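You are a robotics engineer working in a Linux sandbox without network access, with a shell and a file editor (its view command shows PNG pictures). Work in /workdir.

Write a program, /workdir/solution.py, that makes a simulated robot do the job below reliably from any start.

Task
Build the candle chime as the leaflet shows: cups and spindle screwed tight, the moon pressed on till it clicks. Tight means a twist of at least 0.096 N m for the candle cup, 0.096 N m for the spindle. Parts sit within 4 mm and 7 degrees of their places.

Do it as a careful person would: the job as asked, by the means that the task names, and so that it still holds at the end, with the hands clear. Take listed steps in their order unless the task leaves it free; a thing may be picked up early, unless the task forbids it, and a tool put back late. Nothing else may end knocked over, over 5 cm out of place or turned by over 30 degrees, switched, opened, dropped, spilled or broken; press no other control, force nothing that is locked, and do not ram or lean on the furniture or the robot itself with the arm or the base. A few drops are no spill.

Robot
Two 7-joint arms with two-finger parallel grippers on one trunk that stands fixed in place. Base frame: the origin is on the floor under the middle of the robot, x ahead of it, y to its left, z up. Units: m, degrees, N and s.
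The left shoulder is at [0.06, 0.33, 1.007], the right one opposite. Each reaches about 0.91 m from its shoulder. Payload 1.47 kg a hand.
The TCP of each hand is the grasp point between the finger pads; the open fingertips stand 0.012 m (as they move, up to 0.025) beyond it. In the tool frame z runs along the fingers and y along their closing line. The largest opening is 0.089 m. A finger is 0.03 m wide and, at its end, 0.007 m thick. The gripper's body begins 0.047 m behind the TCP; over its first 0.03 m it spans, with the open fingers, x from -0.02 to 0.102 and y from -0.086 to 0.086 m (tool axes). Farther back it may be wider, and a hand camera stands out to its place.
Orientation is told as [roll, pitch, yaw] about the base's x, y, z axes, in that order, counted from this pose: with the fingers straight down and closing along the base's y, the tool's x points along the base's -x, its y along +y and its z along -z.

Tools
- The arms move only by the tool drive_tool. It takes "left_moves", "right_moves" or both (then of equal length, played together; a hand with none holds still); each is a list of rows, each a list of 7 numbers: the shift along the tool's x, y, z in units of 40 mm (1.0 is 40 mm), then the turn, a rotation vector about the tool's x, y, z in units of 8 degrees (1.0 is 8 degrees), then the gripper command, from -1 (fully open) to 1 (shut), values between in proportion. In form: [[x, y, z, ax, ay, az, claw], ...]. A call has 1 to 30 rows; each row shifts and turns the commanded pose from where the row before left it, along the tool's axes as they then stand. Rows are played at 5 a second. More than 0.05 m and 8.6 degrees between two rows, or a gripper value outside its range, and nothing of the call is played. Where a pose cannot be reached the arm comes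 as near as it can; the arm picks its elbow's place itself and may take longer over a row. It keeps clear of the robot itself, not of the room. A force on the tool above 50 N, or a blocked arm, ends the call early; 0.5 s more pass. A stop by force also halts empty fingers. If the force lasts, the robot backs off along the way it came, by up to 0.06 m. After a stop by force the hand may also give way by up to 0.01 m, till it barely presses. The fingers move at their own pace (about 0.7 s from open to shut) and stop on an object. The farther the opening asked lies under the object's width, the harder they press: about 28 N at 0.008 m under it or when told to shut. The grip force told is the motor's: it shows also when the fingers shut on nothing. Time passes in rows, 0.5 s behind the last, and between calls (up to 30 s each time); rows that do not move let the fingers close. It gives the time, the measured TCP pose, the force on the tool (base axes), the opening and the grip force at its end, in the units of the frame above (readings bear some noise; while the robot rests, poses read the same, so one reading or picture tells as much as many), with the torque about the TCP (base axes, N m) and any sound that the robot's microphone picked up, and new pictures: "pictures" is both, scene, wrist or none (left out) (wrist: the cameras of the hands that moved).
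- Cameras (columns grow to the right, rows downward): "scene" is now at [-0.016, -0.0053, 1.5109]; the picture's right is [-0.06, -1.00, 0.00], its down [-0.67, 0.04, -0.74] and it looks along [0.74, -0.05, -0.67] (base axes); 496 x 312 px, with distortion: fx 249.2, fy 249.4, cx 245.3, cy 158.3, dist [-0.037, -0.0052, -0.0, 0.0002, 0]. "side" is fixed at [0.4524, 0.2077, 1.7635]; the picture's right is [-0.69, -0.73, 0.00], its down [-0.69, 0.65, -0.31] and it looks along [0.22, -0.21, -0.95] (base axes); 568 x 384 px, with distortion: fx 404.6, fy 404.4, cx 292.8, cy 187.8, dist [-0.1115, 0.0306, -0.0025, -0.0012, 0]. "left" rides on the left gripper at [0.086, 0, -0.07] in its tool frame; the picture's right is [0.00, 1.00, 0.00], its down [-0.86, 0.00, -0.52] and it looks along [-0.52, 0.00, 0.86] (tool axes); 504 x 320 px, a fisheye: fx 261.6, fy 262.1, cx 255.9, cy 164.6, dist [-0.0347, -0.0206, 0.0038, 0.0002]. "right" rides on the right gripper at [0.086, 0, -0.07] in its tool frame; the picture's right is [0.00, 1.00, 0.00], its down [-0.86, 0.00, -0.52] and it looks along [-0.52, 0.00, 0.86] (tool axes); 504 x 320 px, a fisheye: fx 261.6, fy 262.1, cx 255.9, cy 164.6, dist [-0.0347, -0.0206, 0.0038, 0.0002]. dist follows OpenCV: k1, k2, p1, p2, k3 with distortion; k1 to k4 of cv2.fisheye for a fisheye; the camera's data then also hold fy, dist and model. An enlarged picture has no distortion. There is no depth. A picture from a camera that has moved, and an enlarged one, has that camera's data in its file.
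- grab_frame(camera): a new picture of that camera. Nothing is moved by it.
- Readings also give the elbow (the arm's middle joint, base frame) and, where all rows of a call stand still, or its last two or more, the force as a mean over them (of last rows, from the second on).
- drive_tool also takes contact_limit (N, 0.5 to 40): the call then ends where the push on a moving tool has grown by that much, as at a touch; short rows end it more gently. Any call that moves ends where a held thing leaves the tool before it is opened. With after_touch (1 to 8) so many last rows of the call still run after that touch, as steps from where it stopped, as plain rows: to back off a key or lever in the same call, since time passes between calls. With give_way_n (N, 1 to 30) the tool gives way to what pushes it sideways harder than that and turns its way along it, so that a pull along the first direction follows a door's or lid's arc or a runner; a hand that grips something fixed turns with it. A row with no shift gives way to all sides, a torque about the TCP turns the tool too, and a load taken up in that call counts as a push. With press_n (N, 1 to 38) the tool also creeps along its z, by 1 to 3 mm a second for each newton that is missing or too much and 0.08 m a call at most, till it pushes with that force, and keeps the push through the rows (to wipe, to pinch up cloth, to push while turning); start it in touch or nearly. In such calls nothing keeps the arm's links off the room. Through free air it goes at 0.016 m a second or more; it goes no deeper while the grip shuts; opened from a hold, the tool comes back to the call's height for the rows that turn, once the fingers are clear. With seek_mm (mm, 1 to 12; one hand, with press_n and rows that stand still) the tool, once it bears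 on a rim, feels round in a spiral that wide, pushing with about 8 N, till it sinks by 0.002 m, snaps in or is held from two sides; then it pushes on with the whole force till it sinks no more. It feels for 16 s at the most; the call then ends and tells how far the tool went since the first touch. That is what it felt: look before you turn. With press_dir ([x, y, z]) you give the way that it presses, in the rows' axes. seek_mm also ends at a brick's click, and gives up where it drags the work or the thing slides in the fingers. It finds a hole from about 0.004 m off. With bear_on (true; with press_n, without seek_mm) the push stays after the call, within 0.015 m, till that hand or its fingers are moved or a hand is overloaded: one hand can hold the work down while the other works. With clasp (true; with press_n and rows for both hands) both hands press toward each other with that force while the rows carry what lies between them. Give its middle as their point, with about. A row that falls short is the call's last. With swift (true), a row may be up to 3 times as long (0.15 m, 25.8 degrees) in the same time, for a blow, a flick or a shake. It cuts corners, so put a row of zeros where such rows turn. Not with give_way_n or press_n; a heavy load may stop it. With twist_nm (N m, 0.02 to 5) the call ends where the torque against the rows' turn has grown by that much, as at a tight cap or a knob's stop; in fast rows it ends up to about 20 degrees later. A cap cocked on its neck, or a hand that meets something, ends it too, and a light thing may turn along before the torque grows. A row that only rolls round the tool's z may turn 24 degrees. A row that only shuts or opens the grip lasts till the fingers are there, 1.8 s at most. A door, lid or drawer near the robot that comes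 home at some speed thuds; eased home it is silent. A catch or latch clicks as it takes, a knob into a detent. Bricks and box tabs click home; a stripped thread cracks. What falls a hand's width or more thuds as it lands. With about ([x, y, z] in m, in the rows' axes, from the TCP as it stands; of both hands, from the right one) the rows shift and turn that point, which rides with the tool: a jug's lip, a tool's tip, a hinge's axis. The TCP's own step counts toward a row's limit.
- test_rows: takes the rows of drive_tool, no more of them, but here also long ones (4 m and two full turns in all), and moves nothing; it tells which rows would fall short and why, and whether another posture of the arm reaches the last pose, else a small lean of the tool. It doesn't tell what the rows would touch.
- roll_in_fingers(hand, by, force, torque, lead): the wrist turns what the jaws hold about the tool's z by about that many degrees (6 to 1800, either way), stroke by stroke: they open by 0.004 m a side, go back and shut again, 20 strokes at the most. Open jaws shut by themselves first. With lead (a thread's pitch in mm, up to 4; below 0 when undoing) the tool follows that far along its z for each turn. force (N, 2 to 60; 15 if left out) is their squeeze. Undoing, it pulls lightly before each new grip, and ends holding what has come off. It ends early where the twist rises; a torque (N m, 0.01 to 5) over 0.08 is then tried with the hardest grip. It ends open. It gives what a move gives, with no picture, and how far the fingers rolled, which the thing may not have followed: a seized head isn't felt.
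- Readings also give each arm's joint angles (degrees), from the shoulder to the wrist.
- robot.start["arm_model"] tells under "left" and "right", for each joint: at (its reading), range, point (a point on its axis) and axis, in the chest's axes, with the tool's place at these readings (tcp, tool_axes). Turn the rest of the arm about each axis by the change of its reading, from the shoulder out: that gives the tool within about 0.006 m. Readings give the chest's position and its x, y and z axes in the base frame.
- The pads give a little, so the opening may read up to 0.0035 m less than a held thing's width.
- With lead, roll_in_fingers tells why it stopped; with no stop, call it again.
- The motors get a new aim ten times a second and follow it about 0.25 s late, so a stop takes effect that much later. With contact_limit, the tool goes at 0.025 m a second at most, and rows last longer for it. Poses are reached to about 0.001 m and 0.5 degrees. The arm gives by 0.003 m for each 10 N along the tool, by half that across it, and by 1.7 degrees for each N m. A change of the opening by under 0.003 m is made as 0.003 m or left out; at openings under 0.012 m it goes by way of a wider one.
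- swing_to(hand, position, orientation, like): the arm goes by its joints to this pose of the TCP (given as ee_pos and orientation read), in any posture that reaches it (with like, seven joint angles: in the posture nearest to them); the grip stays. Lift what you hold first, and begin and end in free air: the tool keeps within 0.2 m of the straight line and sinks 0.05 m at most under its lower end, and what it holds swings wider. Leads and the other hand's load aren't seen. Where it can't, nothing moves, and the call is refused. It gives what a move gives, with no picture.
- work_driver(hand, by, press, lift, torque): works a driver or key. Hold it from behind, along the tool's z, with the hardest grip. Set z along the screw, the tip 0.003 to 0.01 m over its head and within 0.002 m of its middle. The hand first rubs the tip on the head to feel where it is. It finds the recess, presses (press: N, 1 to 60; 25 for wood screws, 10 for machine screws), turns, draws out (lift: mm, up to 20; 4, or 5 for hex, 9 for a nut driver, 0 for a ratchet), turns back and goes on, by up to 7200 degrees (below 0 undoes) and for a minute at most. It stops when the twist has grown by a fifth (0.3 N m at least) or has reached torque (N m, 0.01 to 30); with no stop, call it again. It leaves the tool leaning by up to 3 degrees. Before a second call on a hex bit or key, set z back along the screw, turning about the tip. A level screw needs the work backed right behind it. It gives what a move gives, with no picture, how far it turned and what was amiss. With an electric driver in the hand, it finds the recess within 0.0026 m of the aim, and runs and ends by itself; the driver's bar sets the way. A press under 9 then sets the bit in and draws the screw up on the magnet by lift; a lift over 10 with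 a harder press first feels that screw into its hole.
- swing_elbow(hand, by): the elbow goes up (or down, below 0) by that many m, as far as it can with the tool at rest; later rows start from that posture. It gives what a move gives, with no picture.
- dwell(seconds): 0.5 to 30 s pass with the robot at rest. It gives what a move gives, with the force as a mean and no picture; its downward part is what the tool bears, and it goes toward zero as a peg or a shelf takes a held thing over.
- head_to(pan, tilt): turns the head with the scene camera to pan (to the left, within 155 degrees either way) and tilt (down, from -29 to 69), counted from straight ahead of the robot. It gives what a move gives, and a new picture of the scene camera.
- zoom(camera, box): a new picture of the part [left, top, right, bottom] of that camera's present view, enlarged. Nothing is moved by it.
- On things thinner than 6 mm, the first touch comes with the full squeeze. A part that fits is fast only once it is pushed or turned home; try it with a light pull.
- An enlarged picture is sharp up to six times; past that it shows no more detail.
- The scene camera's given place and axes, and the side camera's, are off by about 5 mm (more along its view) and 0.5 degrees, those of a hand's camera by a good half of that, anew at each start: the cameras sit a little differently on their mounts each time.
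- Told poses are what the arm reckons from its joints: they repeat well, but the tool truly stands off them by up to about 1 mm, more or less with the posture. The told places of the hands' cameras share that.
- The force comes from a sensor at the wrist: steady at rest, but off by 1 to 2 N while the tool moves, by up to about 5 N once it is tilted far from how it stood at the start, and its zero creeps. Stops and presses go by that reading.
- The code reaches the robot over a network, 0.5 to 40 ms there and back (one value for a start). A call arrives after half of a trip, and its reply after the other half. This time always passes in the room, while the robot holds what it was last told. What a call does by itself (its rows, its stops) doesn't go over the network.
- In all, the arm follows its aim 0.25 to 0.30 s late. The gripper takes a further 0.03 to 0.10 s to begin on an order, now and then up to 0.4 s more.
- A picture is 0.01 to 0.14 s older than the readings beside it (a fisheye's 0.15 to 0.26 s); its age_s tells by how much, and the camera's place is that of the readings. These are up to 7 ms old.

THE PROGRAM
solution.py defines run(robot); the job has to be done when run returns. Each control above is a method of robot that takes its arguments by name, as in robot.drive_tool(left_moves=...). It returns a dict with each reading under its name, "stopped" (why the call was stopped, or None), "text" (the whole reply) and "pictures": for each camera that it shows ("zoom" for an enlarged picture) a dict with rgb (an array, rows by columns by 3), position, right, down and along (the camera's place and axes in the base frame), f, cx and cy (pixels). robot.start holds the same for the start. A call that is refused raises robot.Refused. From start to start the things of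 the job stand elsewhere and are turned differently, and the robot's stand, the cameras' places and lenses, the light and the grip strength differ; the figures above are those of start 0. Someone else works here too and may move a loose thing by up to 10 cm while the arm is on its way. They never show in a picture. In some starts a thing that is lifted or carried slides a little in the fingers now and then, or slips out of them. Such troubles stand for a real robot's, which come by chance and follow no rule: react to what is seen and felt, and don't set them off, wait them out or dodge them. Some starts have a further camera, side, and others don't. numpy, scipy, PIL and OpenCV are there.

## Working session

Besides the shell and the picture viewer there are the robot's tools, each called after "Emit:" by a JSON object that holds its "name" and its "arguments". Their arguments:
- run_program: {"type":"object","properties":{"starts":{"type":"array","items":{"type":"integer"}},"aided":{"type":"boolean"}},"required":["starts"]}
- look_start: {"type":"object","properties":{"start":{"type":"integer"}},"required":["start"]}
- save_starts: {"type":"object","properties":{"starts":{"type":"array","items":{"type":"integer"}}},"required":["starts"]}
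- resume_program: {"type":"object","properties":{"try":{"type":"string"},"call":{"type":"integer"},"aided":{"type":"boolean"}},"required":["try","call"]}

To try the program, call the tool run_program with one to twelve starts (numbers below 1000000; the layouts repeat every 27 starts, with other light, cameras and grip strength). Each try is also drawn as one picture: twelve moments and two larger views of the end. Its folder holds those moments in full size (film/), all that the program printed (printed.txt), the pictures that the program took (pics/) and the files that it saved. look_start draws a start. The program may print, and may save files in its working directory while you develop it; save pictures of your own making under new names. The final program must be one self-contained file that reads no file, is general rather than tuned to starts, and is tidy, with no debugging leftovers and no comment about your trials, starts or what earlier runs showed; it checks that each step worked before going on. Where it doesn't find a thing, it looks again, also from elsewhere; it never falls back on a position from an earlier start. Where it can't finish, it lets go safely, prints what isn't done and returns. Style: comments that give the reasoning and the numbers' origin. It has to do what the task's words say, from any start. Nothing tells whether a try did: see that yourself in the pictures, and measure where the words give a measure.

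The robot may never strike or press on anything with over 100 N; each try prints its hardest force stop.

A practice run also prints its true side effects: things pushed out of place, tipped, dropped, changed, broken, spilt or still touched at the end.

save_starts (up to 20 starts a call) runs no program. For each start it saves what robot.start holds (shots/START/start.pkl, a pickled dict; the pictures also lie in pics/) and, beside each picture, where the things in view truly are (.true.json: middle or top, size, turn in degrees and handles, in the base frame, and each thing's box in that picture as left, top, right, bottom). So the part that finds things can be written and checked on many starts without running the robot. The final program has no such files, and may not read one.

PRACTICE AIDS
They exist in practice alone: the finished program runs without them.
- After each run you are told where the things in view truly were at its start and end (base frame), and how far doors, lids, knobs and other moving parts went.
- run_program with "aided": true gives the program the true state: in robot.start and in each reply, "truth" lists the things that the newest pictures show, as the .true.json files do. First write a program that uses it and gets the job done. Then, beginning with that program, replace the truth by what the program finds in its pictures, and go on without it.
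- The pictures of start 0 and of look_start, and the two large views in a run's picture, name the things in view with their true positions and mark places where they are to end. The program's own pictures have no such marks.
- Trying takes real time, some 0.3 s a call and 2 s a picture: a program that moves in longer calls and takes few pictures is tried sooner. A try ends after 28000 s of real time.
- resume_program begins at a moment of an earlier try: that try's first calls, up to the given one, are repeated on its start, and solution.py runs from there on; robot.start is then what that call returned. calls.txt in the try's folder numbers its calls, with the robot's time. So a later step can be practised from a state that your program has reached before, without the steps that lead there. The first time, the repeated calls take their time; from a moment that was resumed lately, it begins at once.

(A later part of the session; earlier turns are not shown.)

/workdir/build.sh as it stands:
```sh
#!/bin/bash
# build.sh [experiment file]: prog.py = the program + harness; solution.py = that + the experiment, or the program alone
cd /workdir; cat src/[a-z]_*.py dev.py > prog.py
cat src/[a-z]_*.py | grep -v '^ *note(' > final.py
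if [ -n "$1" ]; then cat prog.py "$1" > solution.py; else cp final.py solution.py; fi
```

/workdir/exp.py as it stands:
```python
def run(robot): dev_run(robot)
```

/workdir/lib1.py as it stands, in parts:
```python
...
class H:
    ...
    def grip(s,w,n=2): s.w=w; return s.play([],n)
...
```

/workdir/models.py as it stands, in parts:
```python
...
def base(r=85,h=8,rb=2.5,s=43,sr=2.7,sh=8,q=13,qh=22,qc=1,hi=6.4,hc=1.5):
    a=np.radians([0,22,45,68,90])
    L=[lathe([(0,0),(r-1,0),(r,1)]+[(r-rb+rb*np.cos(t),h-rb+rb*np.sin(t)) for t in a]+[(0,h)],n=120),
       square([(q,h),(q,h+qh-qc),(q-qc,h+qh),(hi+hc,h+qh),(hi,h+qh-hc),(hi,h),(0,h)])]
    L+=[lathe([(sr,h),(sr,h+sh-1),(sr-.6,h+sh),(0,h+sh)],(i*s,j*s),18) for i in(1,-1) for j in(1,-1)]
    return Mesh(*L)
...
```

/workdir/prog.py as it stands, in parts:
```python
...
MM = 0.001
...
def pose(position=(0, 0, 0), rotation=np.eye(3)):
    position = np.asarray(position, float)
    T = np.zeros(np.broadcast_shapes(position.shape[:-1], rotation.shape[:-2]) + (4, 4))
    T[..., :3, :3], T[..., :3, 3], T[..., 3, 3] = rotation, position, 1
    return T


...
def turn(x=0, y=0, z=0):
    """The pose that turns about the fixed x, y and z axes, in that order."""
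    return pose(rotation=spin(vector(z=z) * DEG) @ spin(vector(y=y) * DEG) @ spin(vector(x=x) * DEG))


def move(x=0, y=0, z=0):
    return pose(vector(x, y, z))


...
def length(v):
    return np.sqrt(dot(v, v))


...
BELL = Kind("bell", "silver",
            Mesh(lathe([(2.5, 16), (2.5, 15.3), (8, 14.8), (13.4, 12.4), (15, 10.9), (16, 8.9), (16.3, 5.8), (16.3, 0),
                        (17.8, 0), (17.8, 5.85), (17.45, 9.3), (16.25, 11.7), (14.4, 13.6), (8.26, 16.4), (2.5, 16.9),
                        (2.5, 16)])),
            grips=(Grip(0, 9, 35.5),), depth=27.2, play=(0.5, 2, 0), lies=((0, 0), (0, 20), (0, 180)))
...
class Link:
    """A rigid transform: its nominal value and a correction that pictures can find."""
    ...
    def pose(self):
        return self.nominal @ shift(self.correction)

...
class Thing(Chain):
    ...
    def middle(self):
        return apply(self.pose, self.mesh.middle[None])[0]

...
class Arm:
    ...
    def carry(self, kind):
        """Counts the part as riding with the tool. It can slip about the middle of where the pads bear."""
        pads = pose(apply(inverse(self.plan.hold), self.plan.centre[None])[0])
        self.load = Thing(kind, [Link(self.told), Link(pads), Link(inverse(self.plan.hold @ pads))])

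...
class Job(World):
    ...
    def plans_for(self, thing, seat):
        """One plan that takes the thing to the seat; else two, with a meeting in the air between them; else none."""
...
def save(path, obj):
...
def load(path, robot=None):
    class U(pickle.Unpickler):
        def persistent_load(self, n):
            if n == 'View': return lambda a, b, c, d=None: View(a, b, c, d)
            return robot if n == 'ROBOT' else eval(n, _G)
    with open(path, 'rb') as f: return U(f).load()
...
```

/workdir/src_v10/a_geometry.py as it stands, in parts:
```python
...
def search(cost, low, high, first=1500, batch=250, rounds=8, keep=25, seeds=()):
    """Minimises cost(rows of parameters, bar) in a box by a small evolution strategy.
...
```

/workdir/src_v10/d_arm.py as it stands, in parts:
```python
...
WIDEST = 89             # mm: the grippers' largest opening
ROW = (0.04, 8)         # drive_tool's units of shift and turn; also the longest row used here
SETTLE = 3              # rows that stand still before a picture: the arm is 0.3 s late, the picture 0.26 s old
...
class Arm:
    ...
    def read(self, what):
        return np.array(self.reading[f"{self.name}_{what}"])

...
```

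```bash
cd /workdir && ls runs/034_start16/pics | sed -n '1,6p'; ls runs/034_start16/pics | grep png | tail -150 | tr '\n' ' '; echo; awk '$2>1380 && $2<1720' runs/034_start16/calls.txt | tr '\n' ';' | sed 's/drive_tool/d/g; s/ s / /g'; ls runs/034_start16/film; cat m2.py
```

```text
000_left.json
000_left.png
000_right.json
000_right.png
000_scene.json
000_scene.png
460_zoom.png 461_zoom.png 462_zoom.png 464_zoom.png 466_zoom.png 469_zoom.png 471_zoom.png 475_zoom.png 478_zoom.png 481_zoom.png 488_zoom.png 489_zoom.png 490_zoom.png 492_zoom.png 493_zoom.png 494_zoom.png 499_zoom.png 500_zoom.png 501_zoom.png 506_zoom.png 507_zoom.png 572_zoom.png 573_zoom.png 596_zoom.png 597_zoom.png 598_zoom.png 601_zoom.png 605_zoom.png 623_zoom.png 624_zoom.png 625_zoom.png 627_zoom.png 628_zoom.png 629_zoom.png 635_zoom.png 636_zoom.png 637_zoom.png 642_zoom.png 650_zoom.png 651_zoom.png 652_zoom.png 654_zoom.png 655_zoom.png 656_zoom.png 664_zoom.png 665_zoom.png 666_zoom.png 669_zoom.png 676_zoom.png 677_zoom.png 678_zoom.png 680_zoom.png 681_zoom.png 682_zoom.png 688_zoom.png 689_zoom.png 690_zoom.png 695_zoom.png 702_zoom.png 703_zoom.png 704_zoom.png 706_zoom.png 707_zoom.png 708_zoom.png 714_zoom.png 715_zoom.png 716_zoom.png 719_zoom.png 723_zoom.png 734_zoom.png 735_zoom.png 736_zoom.png 738_zoom.png 740_zoom.png 743_zoom.png 745_zoom.png 749_zoom.png 750_zoom.png 751_zoom.png 753_zoom.png 763_zoom.png 770_zoom.png 771_zoom.png 772_zoom.png 774_zoom.png 775_zoom.png 776_zoom.png 782_zoom.png 783_zoom.png 784_zoom.png 786_zoom.png 789_zoom.png 790_zoom.png 791_zoom.png 793_zoom.png 795_zoom.png 798_zoom.png 800_zoom.png 803_zoom.png 807_zoom.png 809_zoom.png 810_zoom.png 811_zoom.png 813_zoom.png 815_zoom.png 818_zoom.png 820_zoom.png 823_zoom.png 825_zoom.png 826_zoom.png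 827_zoom.png 829_zoom.png 831_zoom.png 834_zoom.png 836_zoom.png 839_zoom.png 841_zoom.png 842_zoom.png 843_zoom.png 845_zoom.png 848_zoom.png 851_zoom.png 853_zoom.png 856_zoom.png 858_zoom.png 859_zoom.png 860_zoom.png 862_zoom.png 864_zoom.png 867_zoom.png 869_zoom.png 872_zoom.png 875_zoom.png 878_zoom.png 879_zoom.png 880_zoom.png 882_zoom.png 884_zoom.png 887_zoom.png 889_zoom.png 893_zoom.png 896_zoom.png 898_zoom.png 899_zoom.png 900_zoom.png 902_zoom.png 904_zoom.png 907_zoom.png 909_zoom.png 912_zoom.png 
586 1390.8 d;587 1394.6 d;588 1394.6 zoom;589 1395.7 d;590 1398.7 d;591 1399.7 d;592 1401.5 d;593 1404.8 d;594 1415.2 d;595 1415.3 zoom;596 1415.3 zoom;597 1415.4 zoom;598 1418.7 d;599 1418.8 zoom;600 1418.8 zoom;601 1418.9 zoom;602 1421.5 d;603 1423.9 d;604 1425.1 d;605 1426.1 d;606 1427.3 d;607 1429.1 d;608 1431.9 d;609 1431.9 zoom;610 1432.0 zoom;611 1432.0 zoom;612 1436.5 d;613 1439.6 d;614 1439.6 zoom;615 1440.6 d;616 1443.6 d;617 1444.8 d;618 1446.6 d;619 1450.1 d;620 1453.4 d;621 1453.4 zoom;622 1453.5 zoom;623 1453.5 zoom;624 1456.8 d;625 1456.9 zoom;626 1456.9 zoom;627 1457.0 zoom;628 1459.5 d;629 1461.3 d;630 1462.5 d;631 1464.3 d;632 1467.2 d;633 1467.2 zoom;634 1467.2 zoom;635 1467.3 zoom;636 1473.7 d;637 1474.5 d;638 1477.8 d;639 1477.9 zoom;640 1479.0 d;641 1482.0 d;642 1483.2 d;643 1485.0 d;644 1487.9 d;645 1501.0 d;646 1501.1 zoom;647 1501.1 zoom;648 1501.2 zoom;649 1504.1 d;650 1504.1 zoom;651 1504.2 zoom;652 1504.2 zoom;653 1506.6 d;654 1508.8 d;655 1510.2 d;656 1512.2 d;657 1515.0 d;658 1515.1 zoom;659 1515.1 zoom;660 1515.2 zoom;661 1525.0 d;662 1526.0 d;663 1526.0 zoom;664 1533.0 d;665 1534.0 d;666 1535.7 d;667 1535.8 zoom;668 1536.8 d;669 1539.8 d;670 1541.0 d;671 1542.2 d;672 1550.4 d;673 1556.7 d;674 1559.5 d;675 1566.2 d;676 1568.9 d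;677 1568.9 zoom;678 1569.0 zoom;679 1569.0 zoom;680 1571.1 d;681 1571.1 zoom;682 1574.2 d;683 1574.2 zoom;684 1576.9 d;685 1579.1 d;686 1579.2 zoom;687 1581.6 d;688 1581.7 zoom;689 1583.9 d;690 1602.8 d;691 1607.0 d;692 1607.1 zoom;693 1607.1 zoom;694 1607.2 zoom;695 1614.3 d;696 1614.4 zoom;697 1632.8 d;698 1634.0 d;699 1636.6 d;700 1637.8 swing_elbow;701 1639.0 d;702 1641.2 d;703 1642.4 swing_elbow;704 1643.6 d;705 1643.7 zoom;706 1644.7 d;707 1647.7 d;708 1648.7 d;709 1649.9 d;710 1653.2 d;711 1661.5 d;712 1661.6 zoom;713 1661.6 zoom;714 1661.7 zoom;715 1664.7 d;716 1664.8 zoom;717 1664.8 zoom;718 1664.9 zoom;719 1667.3 d;720 1669.7 d;721 1671.5 d;722 1672.9 d;723 1675.7 d;724 1675.7 zoom;725 1675.8 zoom;726 1675.8 zoom;727 1680.0 d;728 1680.1 zoom;729 1685.3 d;730 1688.2 d;731 1688.2 zoom;732 1688.3 zoom;733 1688.3 zoom;734 1690.6 d;735 1690.6 zoom;736 1693.3 d;737 1693.3 zoom;738 1696.1 d;739 1698.2 d;740 1698.2 zoom;741 1700.9 d;742 1700.9 zoom;743 1703.8 d;00_0s.png
01_52s.png
02_123s.png
03_212s.png
04_296s.png
05_469s.png
06_651s.png
07_955s.png
08_1134s.png
09_1399s.png
10_1639s.png
11_2007s.png
import sys
from PIL import Image
fs=sys.argv[1:]; ims=[Image.open(f) for f in fs]
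o=Image.new('RGB',(2016,504*((len(fs)+1)//2)))
for k,i in enumerate(ims):
    s=min(1008/i.width,504/i.height); o.paste(i.resize((int(i.width*s),int(i.height*s))),(k%2*1008,k//2*504))
o.save('/workdir/o.png')
```

```bash
cd /workdir && P=runs/034_start16/pics; python m2.py $P/719_zoom.png $P/723_zoom.png $P/734_zoom.png $P/735_zoom.png; cat $P/719_zoom.json; cat $P/723_zoom.json; cat $P/738_zoom.json
```

```text
{"position": [0.4403, 0.001, 0.9037], "right": [-0.0336, -0.9911, 0.1292], "down": [-0.9154, -0.0214, -0.402], "along": [0.4012, -0.1317, -0.9065], "f": 892.0, "cx": 164.3, "cy": 332.7, "age_s": 0.212}{"position": [0.4773, -0.0383, 0.9197], "right": [-0.0669, -0.9978, -0.0002], "down": [-0.9483, 0.0636, -0.311], "along": [0.3103, -0.0206, -0.9505], "f": 1248.5, "cx": 271.5, "cy": 199.3, "age_s": 0.217}{"position": [0.6834, 0.3112, 1.2124], "right": [-0.0141, -0.9967, -0.0808], "down": [-0.971, -0.0057, 0.2393], "along": [-0.239, 0.0819, -0.9676], "f": 461.2, "cx": 217.8, "cy": 377.0, "age_s": 0.171}
```

View /workdir/o.png

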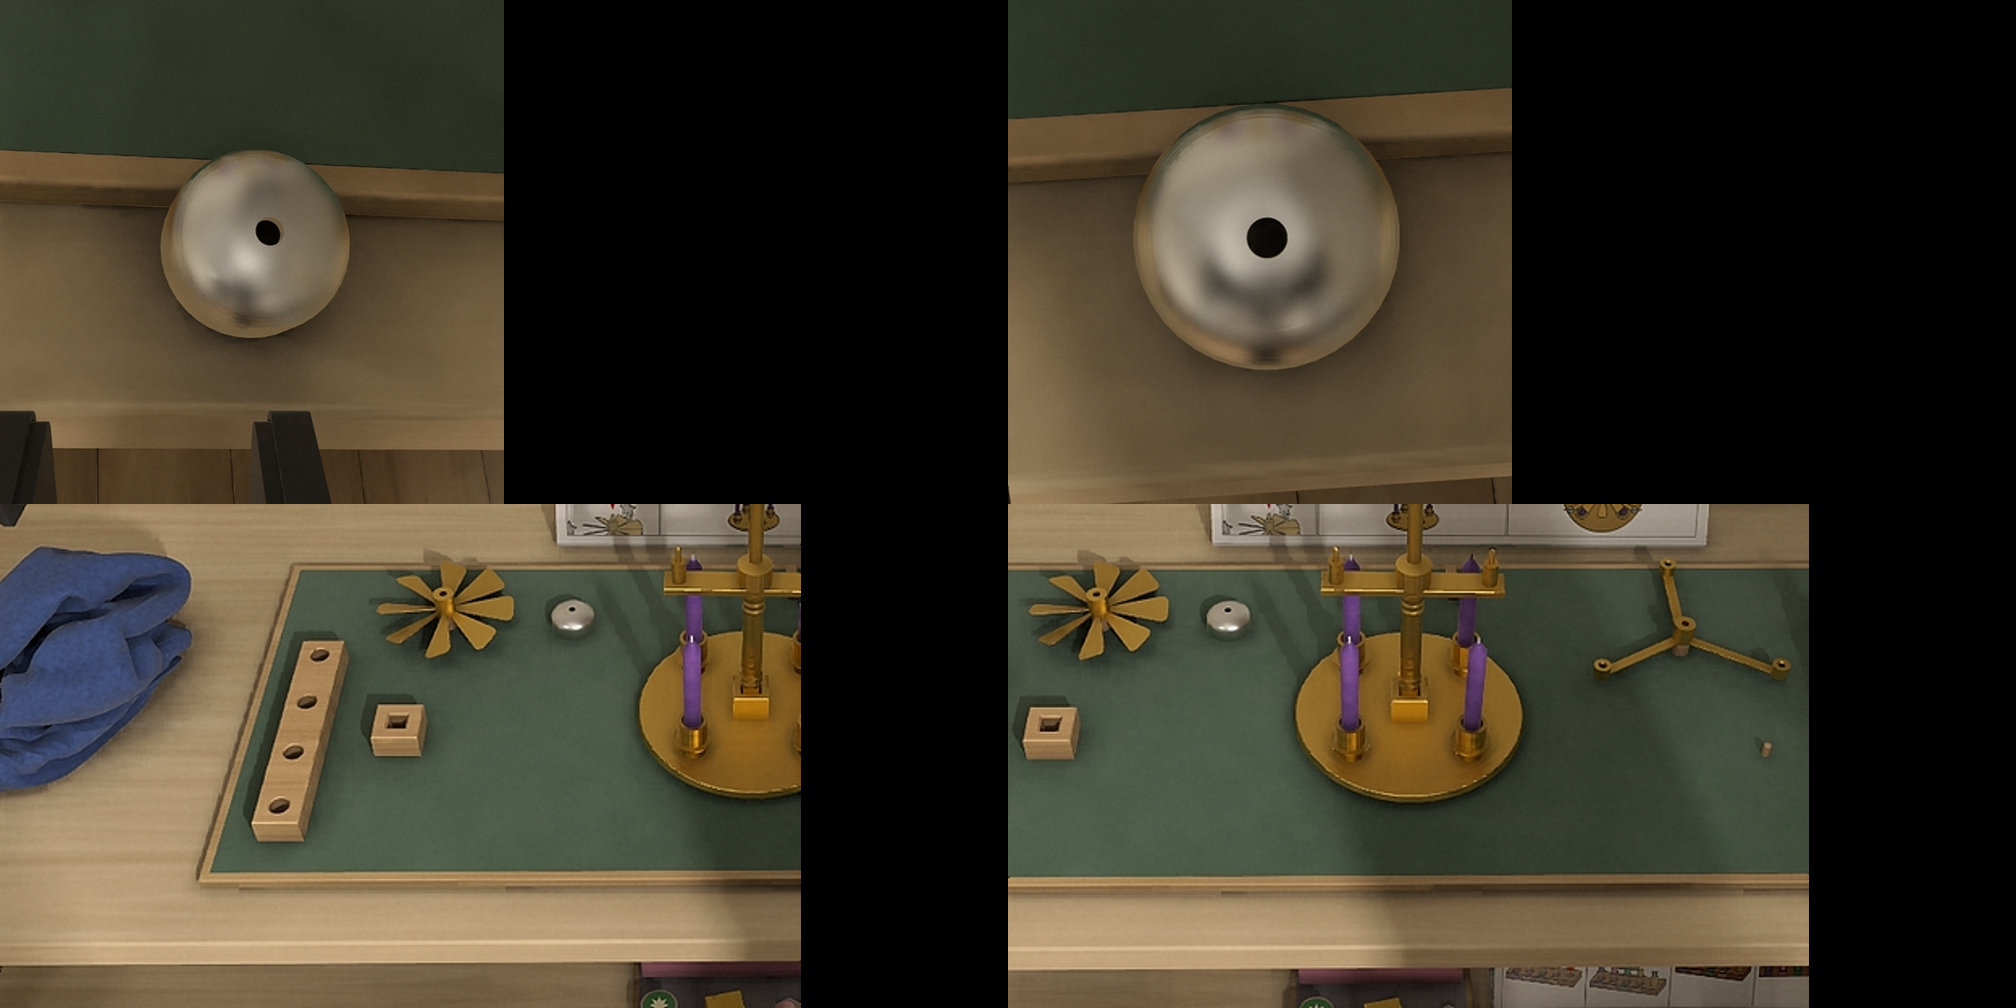

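```bash
cd /workdir && cat > drops.py <<'EOF'
import glob,re
for p in sorted(glob.glob('runs/0[1-3]*/log.txt')):
    L=open(p).read().split('\n')
    for i,l in enumerate(L):
        m=re.match(r'## TROUBLE (?:the (.*) has left the fingers|DROP (.*) at (\[.*\]))',l)
        if m:
            kind=m[1] or m[2]
            j=i-1
            while not re.match(r'\d+ t ',L[j]): j-=1
            pos=re.search(r'p (\[.*?\])',L[j])[1]
            # previous refind, next refind
            prev=[x for x in L[:i] if x.startswith('## refind '+kind)]
            nxt=[x for x in L[i:i+120] if x.startswith('## refind '+kind)]
            g=lambda x: re.search(r'([\d.]+ \[.*?\]) tilt ([\d.]+)',x).expand(r'\1 t\2') if x else None
            print(p[5:-8], 'NAT' if m[1] else 'frc', kind, 'at', m[3] or pos, 'from', g(prev[-1] if prev else None), '->', g(nxt[0] if nxt else None))
EOF
python drops.py | sed 's/  */ /g' | cut -c1-190
```

```text
023_start2 NAT bell bar at [0.7549, 0.1184, 0.905] from 0.83 [836.57 9.26 776.31] t0.4 -> 0.82 [802.75 56.63 765.18] t0.5
023_start2 NAT moon at [0.5817, -0.2782, 0.7938] from 0.72 [ 577.54 -279.01 755.58] t95.4 -> 0.86 [ 578.73 -281.34 753.96] t95.1
024_start4 NAT cup at [0.7334, -0.0004, 0.8249] from 0.55 [ 660.17 -223.75 765.72] t0.1 -> 0.78 [ 659.65 -224.73 764.43] t0.3
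025_start13 NAT bell at [0.6886, 0.0518, 0.7917] from 0.47 [688.38 43.27 756.06] t4.7 -> 0.68 [689.6 43.24 757.94] t4.8
025_start13 NAT moon at [0.5777, 0.0879, 0.8549] from 0.75 [ 641.8 -415.25 754.59] t95.7 -> 0.84 [587.74 120.87 754.76] t96.1
027_start28 NAT spindle at [0.6505, -0.2967, 0.7954] from 0.73 [ 652.39 -299.77 809.72] t0.1 -> 0.75 [ 650.71 -301.81 806.22] t2.4
030_start34 NAT cup at [0.553, 0.1469, 0.826] from 0.65 [508.89 246.07 755. ] t0.2 -> 0.74 [500.27 176.59 752.6 ] t105.5
030_start34 NAT star carrier at [0.7411, -0.1863, 0.9147] from 0.87 [ 751.82 -188.15 768.36] t0.2 -> 0.87 [ 747.58 -192.02 767.94] t0.0
030_start35 NAT bell at [0.5463, -0.3857, 0.8833] from 0.56 [ 525.04 -366.66 753.35] t18.9 -> 0.64 [ 514.75 -428.08 753.03] t5.2
031_start37 frc column at [626. 125. 836.] from 0.68 [667.51 220.88 818.7 ] t0.9 -> 0.73 [590.02 159.76 756.69] t88.0
031_start37 frc bell bar at [ 737. -179. 878.] from 0.84 [836.85 -39.65 775.17] t0.5 -> 0.82 [ 800.02 -274.96 771.32] t9.7
031_start37 frc spindle at [ 680. -301. 935.] from 0.79 [ 651.8 -299.63 809.19] t0.1 -> 0.4 [ 648.14 -328.24 808.09] t5.0
031_start37 frc candle at [676. 166. 848.] from 0.7 [587.8 289.8 802.3] t0.3 -> 0.87 [643.08 191.41 756. ] t90.9
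031_start37 frc bell at [ 627. -201. 833.] from 0.62 [ 616.69 -174.93 757.15] t1.4 -> 0.79 [ 612.65 -191.73 757.08] t1.0
031_start38 frc cup at [ 654. -205. 893.] from 0.63 [ 512.97 -330.97 755.06] t0.3 -> 0.79 [ 653.2 -198.24 764.3 ] t0.3
031_start38 frc cup at [632. 177. 900.] from 0.55 [510.65 196.51 755.6 ] t0.1 -> 0.8 [649. 162.15 761.33] t102.2
031_start38 frc column at [647. 162. 829.] from 0.6 [668.14 220.35 817.91] t0.7 -> 0.78 [684.02 169.78 756.43] t88.9
031_start38 frc bell bar at [ 789. -148. 870.] from 0.82 [837.42 -39.88 776.28] t0.6 -> 0.8 [ 851.17 -236.93 764.87] t0.2
031_start38 frc spindle at [ 651. -197. 863.] from 0.76 [ 652.45 -300.01 810.82] t0.2 -> 0.83 [ 679.85 -200.33 754.68] t96.1
031_start38 frc candle at [623. 199. 827.] from 0.74 [637.66 290.32 800.51] t0.7 -> 0.85 [615.55 248.39 756.85] t87.5
031_start38 frc candle at [741. 254. 856.] from 0.74 [737.24 289.38 801.43] t0.6 -> 0.49 [651.79 480.27 749.22] t88.1
031_start38 frc bell at [ 633. -173. 823.] from 0.63 [ 600.99 -215.46 758.46] t1.2 -> 0.81 [ 610.6 -191.68 759.61] t179.6
031_start38 frc bell at [734. 79. 850.] from 0.65 [744.7 97.84 758.09] t2.3 -> 0.75 [733.6 61.95 759.84] t2.0
031_start38 frc star carrier at [ 754. -256. 867.] from 0.88 [ 752.19 -238.06 768.07] t0.1 -> 0.88 [ 718.38 -281.52 756.66] t0.3
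031_start38 frc striker at [ 636. -252. 838.] from 0.69 [ 642.49 -375.05 799.93] t0.1 -> 0.67 [ 628.77 -276.22 755.27] t87.8
031_start38 NAT striker at [0.6298, -0.2667, 0.8006] from 0.57 [ 628.41 -276.81 754.03] t84.3 -> 0.69 [ 604.26 -262.04 751.54] t85.3
031_start54 frc cup at [651. 122. 888.] from 0.7 [599.26 361.27 755.76] t0.1 -> 0.81 [671.29 85.12 762.48] t102.0
031_start54 frc column at [684. 156. 878.] from 0.7 [666.72 221.17 818.79] t1.0 -> 0.77 [620.4 184.22 756.24] t87.3
031_start54 frc bell bar at [ 791. -210. 813.] from 0.83 [837.02 -39.86 774.2 ] t0.5 -> 0.86 [ 777.53 -209.42 773.48] t8.7
031_start54 NAT spindle at [0.6466, -0.2898, 0.8231] from 0.79 [ 652.4 -300.13 810.56] t0.1 -> 0.84 [ 719.52 -305.3 758.64] t92.9
031_start54 frc candle at [625. 212. 871.] from 0.77 [586.92 290.96 801.23] t0.4 -> 0.3 [740.02 422.43 743.49] t89.9
031_start54 frc bell at [ 627. -163. 876.] from 0.56 [ 513.37 -139.24 749.03] t1.1 -> 0.84 [ 598.36 -158.75 758.98] t179.6
031_start54 frc bell at [679. 161. 857.] from 0.5 [741.74 109.15 757.02] t2.8 -> 0.8 [677.06 175.35 760.31] t2.1
031_start54 frc star carrier at [ 775. -280. 852.] from 0.86 [ 751.45 -237.97 768.67] t0.1 -> 0.9 [ 790.55 -255.97 757.16] t0.2
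031_start54 frc striker at [ 652. -276. 853.] from 0.73 [ 582.32 -375.14 799.12] t0.4 -> 0.77 [ 645.65 -315.47 754.83] t85.7
031_start54 frc striker at [ 631. -316. 851.] from 0.69 [ 702.32 -375.1 799.85] t0.2 -> 0.7 [ 645.3 -315.66 755.82] t91.3
031_start54 NAT striker at [0.6445, -0.296, 0.7944] from 0.73 [ 650. -313.11 755.08] t88.0 -> 0.81 [ 643.96 -315.24 752.62] t85.6
031_start54 frc vane wheel at [760. 161. 827.] from 0.88 [791.18 200.45 771.47] t0.1 -> 0.93 [757.77 160.98 759.2 ] t0.3
031_start54 frc moon at [ 615. -186. 805.] from 0.55 [ 641.69 -248.32 755.69] t94.7 -> 0.76 [ 635.97 -158.57 754.12] t95.8
031_start62 frc cup at [ 620. -341. 833.] from 0.74 [ 602.43 -373.86 763.68] t0.1 -> 0.76 [ 620.6 -317.62 760.78] t101.3
031_start62 frc cup at [693. -11. 841.] from 0.67 [637.96 -13.97 764.04] t0.9 -> 0.74 [644.01 2.97 761.72] t101.4
031_start62 frc column at [660. 105. 847.] from 0.79 [667.04 120.57 818.19] t1.0 -> 0.67 [685.96 127.58 763.69] t88.3
031_start62 frc bell bar at [764. -33. 862.] from 0.85 [ 836.21 -140.3 774.51] t0.4 -> 0.56 [ 776.86 -118.86 755.67] t6.9
031_start62 frc spindle at [ 654. -367. 912.] from 0.78 [ 651.38 -400.26 808.09] t0.3 -> 0.86 [ 741.54 -335.57 763.11] t86.0
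031_start62 frc candle at [629. 84. 837.] from 0.7 [636.24 189.27 799.62] t0.3 -> 0.86 [587.6 98.95 754.28] t87.9
031_start62 frc candle at [619. 165. 824.] from 0.77 [686.63 189.91 802.06] t0.1 -> 0.04 [729.98 322.26 746.02] t92.5
031_start62 frc bell at [677. 38. 864.] from 0.59 [716.73 -8.36 756.22] t1.3 -> 0.76 [710.87 33.15 758.23] t179.5
031_start62 frc bell at [ 621. -371. 893.] from 0.68 [ 524.62 -366.02 753.56] t17.8 -> 0.82 [ 593.39 -403.58 758.07] t179.4
031_start62 frc star carrier at [ 788. -320. 822.] from 0.88 [ 751.89 -338.46 767.03] t0.3 -> 0.89 [ 792.61 -321.16 755.24] t0.1
031_start62 frc vane wheel at [785. 124. 849.] from 0.87 [792.62 99.08 770.45] t0.2 -> 0.9 [787.84 132.2 763.95] t7.5
031_start62 frc moon at [612. 65. 853.] from 0.83 [ 652.15 -358.5 753.35] t96.0 -> 0.79 [632.59 56.04 752.19] t97.7
032_start64 NAT spindle at [0.6491, -0.2955, 0.796] from 0.76 [ 652.33 -300.34 809.59] t0.1 -> 0.79 [ 652.23 -299.79 809.85] t0.3
032_start64 NAT moon at [0.6439, 0.1833, 0.9546] from 0.61 [ 684.45 -215.34 754.05] t97.7 -> 0.74 [603.38 132.61 753.89] t96.0
033_start57 frc column at [659. 253. 899.] from 0.75 [667.96 220.59 818.71] t0.8 -> 0.57 [701.27 195.12 748.35] t90.2
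033_start57 NAT bell bar at [0.7802, -0.0924, 0.9099] from 0.83 [837.38 -39.75 776.29] t0.7 -> 0.86 [791.61 -52.97 755.59] t105.4
033_start57 frc spindle at [ 754. -258. 866.] from 0.8 [ 652.44 -300.16 811.01] t0.2 -> 0.77 [ 761.35 -283.13 767.08] t83.3
033_start57 frc star carrier at [ 743. -263. 843.] from 0.86 [ 752.96 -237.67 769.2 ] t0.7 -> 0.86 [ 735.92 -292.44 756.65] t0.4
033_start57 frc striker at [ 698. -304. 840.] from 0.7 [ 642.28 -374.94 800. ] t0.2 -> 0.82 [ 749.26 -303.92 752.75] t86.0
033_start57 frc striker at [ 657. -223. 873.] from 0.7 [ 702.35 -374.88 800.03] t0.4 -> 0.67 [ 592.07 -333.34 752.54] t84.0
033_start57 NAT striker at [0.574, 0.1794, 0.8491] from 0.7 [ 613.61 -321.8 752.82] t85.2 -> None
033_start57 frc vane wheel at [724. 113. 843.] from 0.89 [792.63 200.06 771.05] t0.0 -> 0.15 [721.81 117.34 757.39] t5.3
033_start61 frc cup at [627. -93. 807.] from 0.53 [ 552.99 -137.95 764.38] t0.1 -> 0.8 [628.51 -94.7 764.16] t0.2
033_start61 frc cup at [623. 196. 858.] from 0.75 [509.53 245.61 755.27] t0.3 -> 0.71 [621.34 174.5 761.47] t100.9
033_start61 frc spindle at [ 697. -182. 909.] from 0.83 [ 651.95 -250.22 809.64] t0.0 -> 0.88 [ 748.75 -274.6 755.62] t95.9
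033_start61 frc vane wheel at [757. 226. 873.] from 0.87 [793.11 250.28 771.39] t0.3 -> 0.9 [753.52 220.73 759.2 ] t0.3
033_start61 frc moon at [ 744. -243. 833.] from 0.74 [ 787.38 -320.26 769.67] t0.1 -> 0.84 [ 764.08 -252.21 754.17] t95.7
033_start63 frc cup at [648. 0. 793.] from 0.57 [705.44 52.27 764.22] t0.2 -> 0.83 [648.59 4.77 763.91] t0.2
033_start63 frc cup at [634. 168. 916.] from 0.62 [658.79 293.41 755.61] t0.1 -> 0.75 [625.97 74.33 761.45] t102.3
033_start63 frc bell bar at [ 790. -185. 880.] from 0.82 [ 836.98 -139.78 775.75] t0.3 -> 0.68 [ 789.23 -159.8 753.26] t5.2
033_start66 frc column at [627. 124. 853.] from 0.72 [667.33 270.84 818.7 ] t0.8 -> 0.76 [689.24 152.03 756.29] t88.0
033_start66 frc bell bar at [761. 86. 843.] from 0.83 [837.08 10.44 776.15] t0.3 -> 0.85 [749.21 92.82 768.64] t17.1
033_start66 frc candle at [617. 285. 882.] from 0.76 [587.26 339.8 800.7 ] t0.3 -> 0.89 [625.75 255.52 754.66] t89.8
033_start66 frc candle at [730. 152. 827.] from 0.76 [737.43 340.21 802.02] t0.1 -> 0.92 [688.14 152.87 754.63] t90.7
033_start66 frc star carrier at [ 755. -179. 908.] from 0.89 [ 753.39 -188.68 769.46] t0.7 -> 0.86 [ 766.22 -198. 769.08] t10.9
033_start66 frc striker at [ 623. -173. 833.] from 0.7 [ 642.93 -325.2 799.74] t0.5 -> 0.77 [ 674.52 -153.95 754.5 ] t85.6
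033_start66 frc striker at [630. -95. 848.] from 0.7 [ 703.43 -325.76 800.17] t0.7 -> 0.76 [674.42 -99.32 750.32] t83.9
033_start66 frc vane wheel at [739. 270. 892.] from 0.86 [792.04 250.4 770.9 ] t0.2 -> 0.91 [737.77 253.91 759.03] t0.5
```

```bash
cd /workdir && ./build.sh exp.py && cp final_v10.py solution.py && ls runs/032_start64/c*.pk | tr '\n' ' '; ls -d runs/032*; grep -n "========" runs/032_start64/log.txt | cut -c1-60 | head -40
cat > u13.py <<'EOF'
# collects carries (state, start aim, goal) from checkpoints
from prog import *
import prog, glob, sys, time
out=[]
def case(path, put=None):
    job, steps = load(path); job.robot=None; prog.JOB=job
    if steps[0][0]!='fit': return
    seat=steps[0][1]
    things = sorted((t for t in job.loose if t.kind is seat.kind), key=lambda t: t.middle[0] if t.sunk else length(t.middle - seat.middle))
    if not things: return
    thing=things[0]
    if put is not None: thing.links=[Link(put)]
    plans=job.plans_for(thing, seat)
    if not plans: return
    plan=plans[0]; arm=plan.arm; job.loose.remove(thing)
    other=job.other(arm); other.aim=other.home
    arm.plan=plan; arm.aim=plan.path[2]@plan.hold; arm.trail=arm.aim[None]; arm.carry(thing.kind)
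    arm.reading=dict(arm.reading); arm.reading[arm.name+'_width']=plan.grip.width*MM
    goal=plan.path[3]@plan.hold
    name='carry/%s_%s_%s.pk'%(path.split('/')[1], path.split('/')[2][:3], 'x' if put is None else int(put[1,3]*1000))
    save(name,(job, job.arms.index(arm), goal)); print(name, thing.kind.name, len(plans), arm.aim[:3,3], goal[:3,3], flush=True)
import os; os.makedirs('carry',exist_ok=True)
run=sys.argv[1]
for p in sorted(glob.glob(run+'/c*.pk'),reverse=True):
    case(p)
    job, steps = load(p)
    if steps[0][0]=='fit' and steps[0][1].kind is BELL:
        y0=job.base.pose[1,3]
        for y in (0, .09, -.3): case(p, move(.5265,y0+y,.7455)@turn(y=-19))
EOF
for r in $(ls -d runs/032*| head -2); do (OMP_NUM_THREADS=1 python u13.py $r | grep -v "^##" > carry_$(basename $r).txt 2>&1 &) ; done; sleep 200; cat carry_032*.txt
```

```text
runs/032_start64/c01_1075.pk runs/032_start64/c02_1072.pk runs/032_start64/c03_1069.pk runs/032_start64/c04_1066.pk runs/032_start64/c05_1063.pk runs/032_start64/c06_1060.pk runs/032_start64/c07_1057.pk runs/032_start64/c08_1044.pk runs/032_start64/c09_1041.pk runs/032_start64/c10_921.pk runs/032_start64/c11_918.pk runs/032_start64/c12_893.pk runs/032_start64/c13_874.pk runs/032_start64/c14_871.pk runs/032_start64/c15_868.pk runs/032_start64/c16_865.pk runs/032_start64/c17_838.pk runs/032_start64/c18_808.pk runs/032_start64/c19_782.pk runs/032_start64/c20_777.pk runs/032_start64/c21_752.pk runs/032_start64/c22_719.pk runs/032_start64/c23_691.pk runs/032_start64/c24_666.pk runs/032_start64/c25_641.pk runs/032_start64/c26_608.pk runs/032_start64/c27_579.pk runs/032_start64/c28_456.pk runs/032_start64/c29_401.pk runs/032_start64/c30_369.pk runs/032_start64/c31_344.pk runs/032_start64/c32_304.pk runs/032_start64/c33_275.pk runs/032_start64/c34_234.pk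 runs/032_start64/c35_203.pk runs/032_start64/c36_159.pk runs/032_start64/c37_128.pk runs/032_start64/c38_78.pk runs/032_start64/c39_28.pk runs/032_start60
runs/032_start64
runs/032_start65
runs/032_start89
29:## ======== fit cup t 46.9 wall 36
93:## ======== screw cup t 149.9 wall 262
164:## ======== fit cup t 278.4 wall 438
208:## ======== screw cup t 330.3 wall 505
272:## ======== fit cup t 450.4 wall 669
316:## ======== screw cup t 497.1 wall 727
376:## ======== fit cup t 608.3 wall 873
415:## ======== screw cup t 663.5 wall 937
473:## ======== fit column t 775.8 wall 1096
506:## ======== fit bell bar t 819.0 wall 1163
548:## ======== fit spindle t 897.9 wall 1305
618:## ======== screw spindle t 998.1 wall 1430
787:## ======== fit candle t 1292.7 wall 1795
824:## ======== fit candle t 1363.7 wall 1887
865:## ======== fit candle t 1452.5 wall 1982
898:## ======== fit candle t 1496.0 wall 2026
931:## ======== fit bell t 1545.8 wall 2090
969:## ======== fit bell t 1619.1 wall 2175
1012:## ======== fit star carrier t 1700.6 wall 2270
1045:## ======== align star carrier t 1755.2 wall 2347
1053:## ======== fit striker t 1764.7 wall 2356
1087:## ======== fit striker t 1809.0 wall 2425
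1125:## ======== fit striker t 1866.0 wall 2516
1162:## ======== align striker t 1912.9 wall 2593
1168:## ======== align striker t 1918.1 wall 2599
1174:## ======== align striker t 1921.5 wall 2603
1180:## ======== align star carrier t 1924.6 wall 2608
1208:## ======== fit vane wheel t 1955.3 wall 2651
1241:## ======== align vane wheel t 1999.4 wall 2706
1247:## ======== fit moon t 2007.2 wall 2713
1401:## ======== align moon t 2379.4 wall 3321
1407:## ======== press moon t 2385.0 wall 3326
1424:## ======== align star carrier t 2422.0 wall 3368
1430:## ======== align striker t 2424.9 wall 3373
1436:## ======== align striker t 2429.0 wall 3379
1442:## ======== align striker t 2433.4 wall 3384
1448:## ======== align star carrier t 2436.5 wall 3390
1454:## ======== align vane wheel t 2439.3 wall 3394
1460:## ======== straighten moon t 2442.5 wall 3399
```

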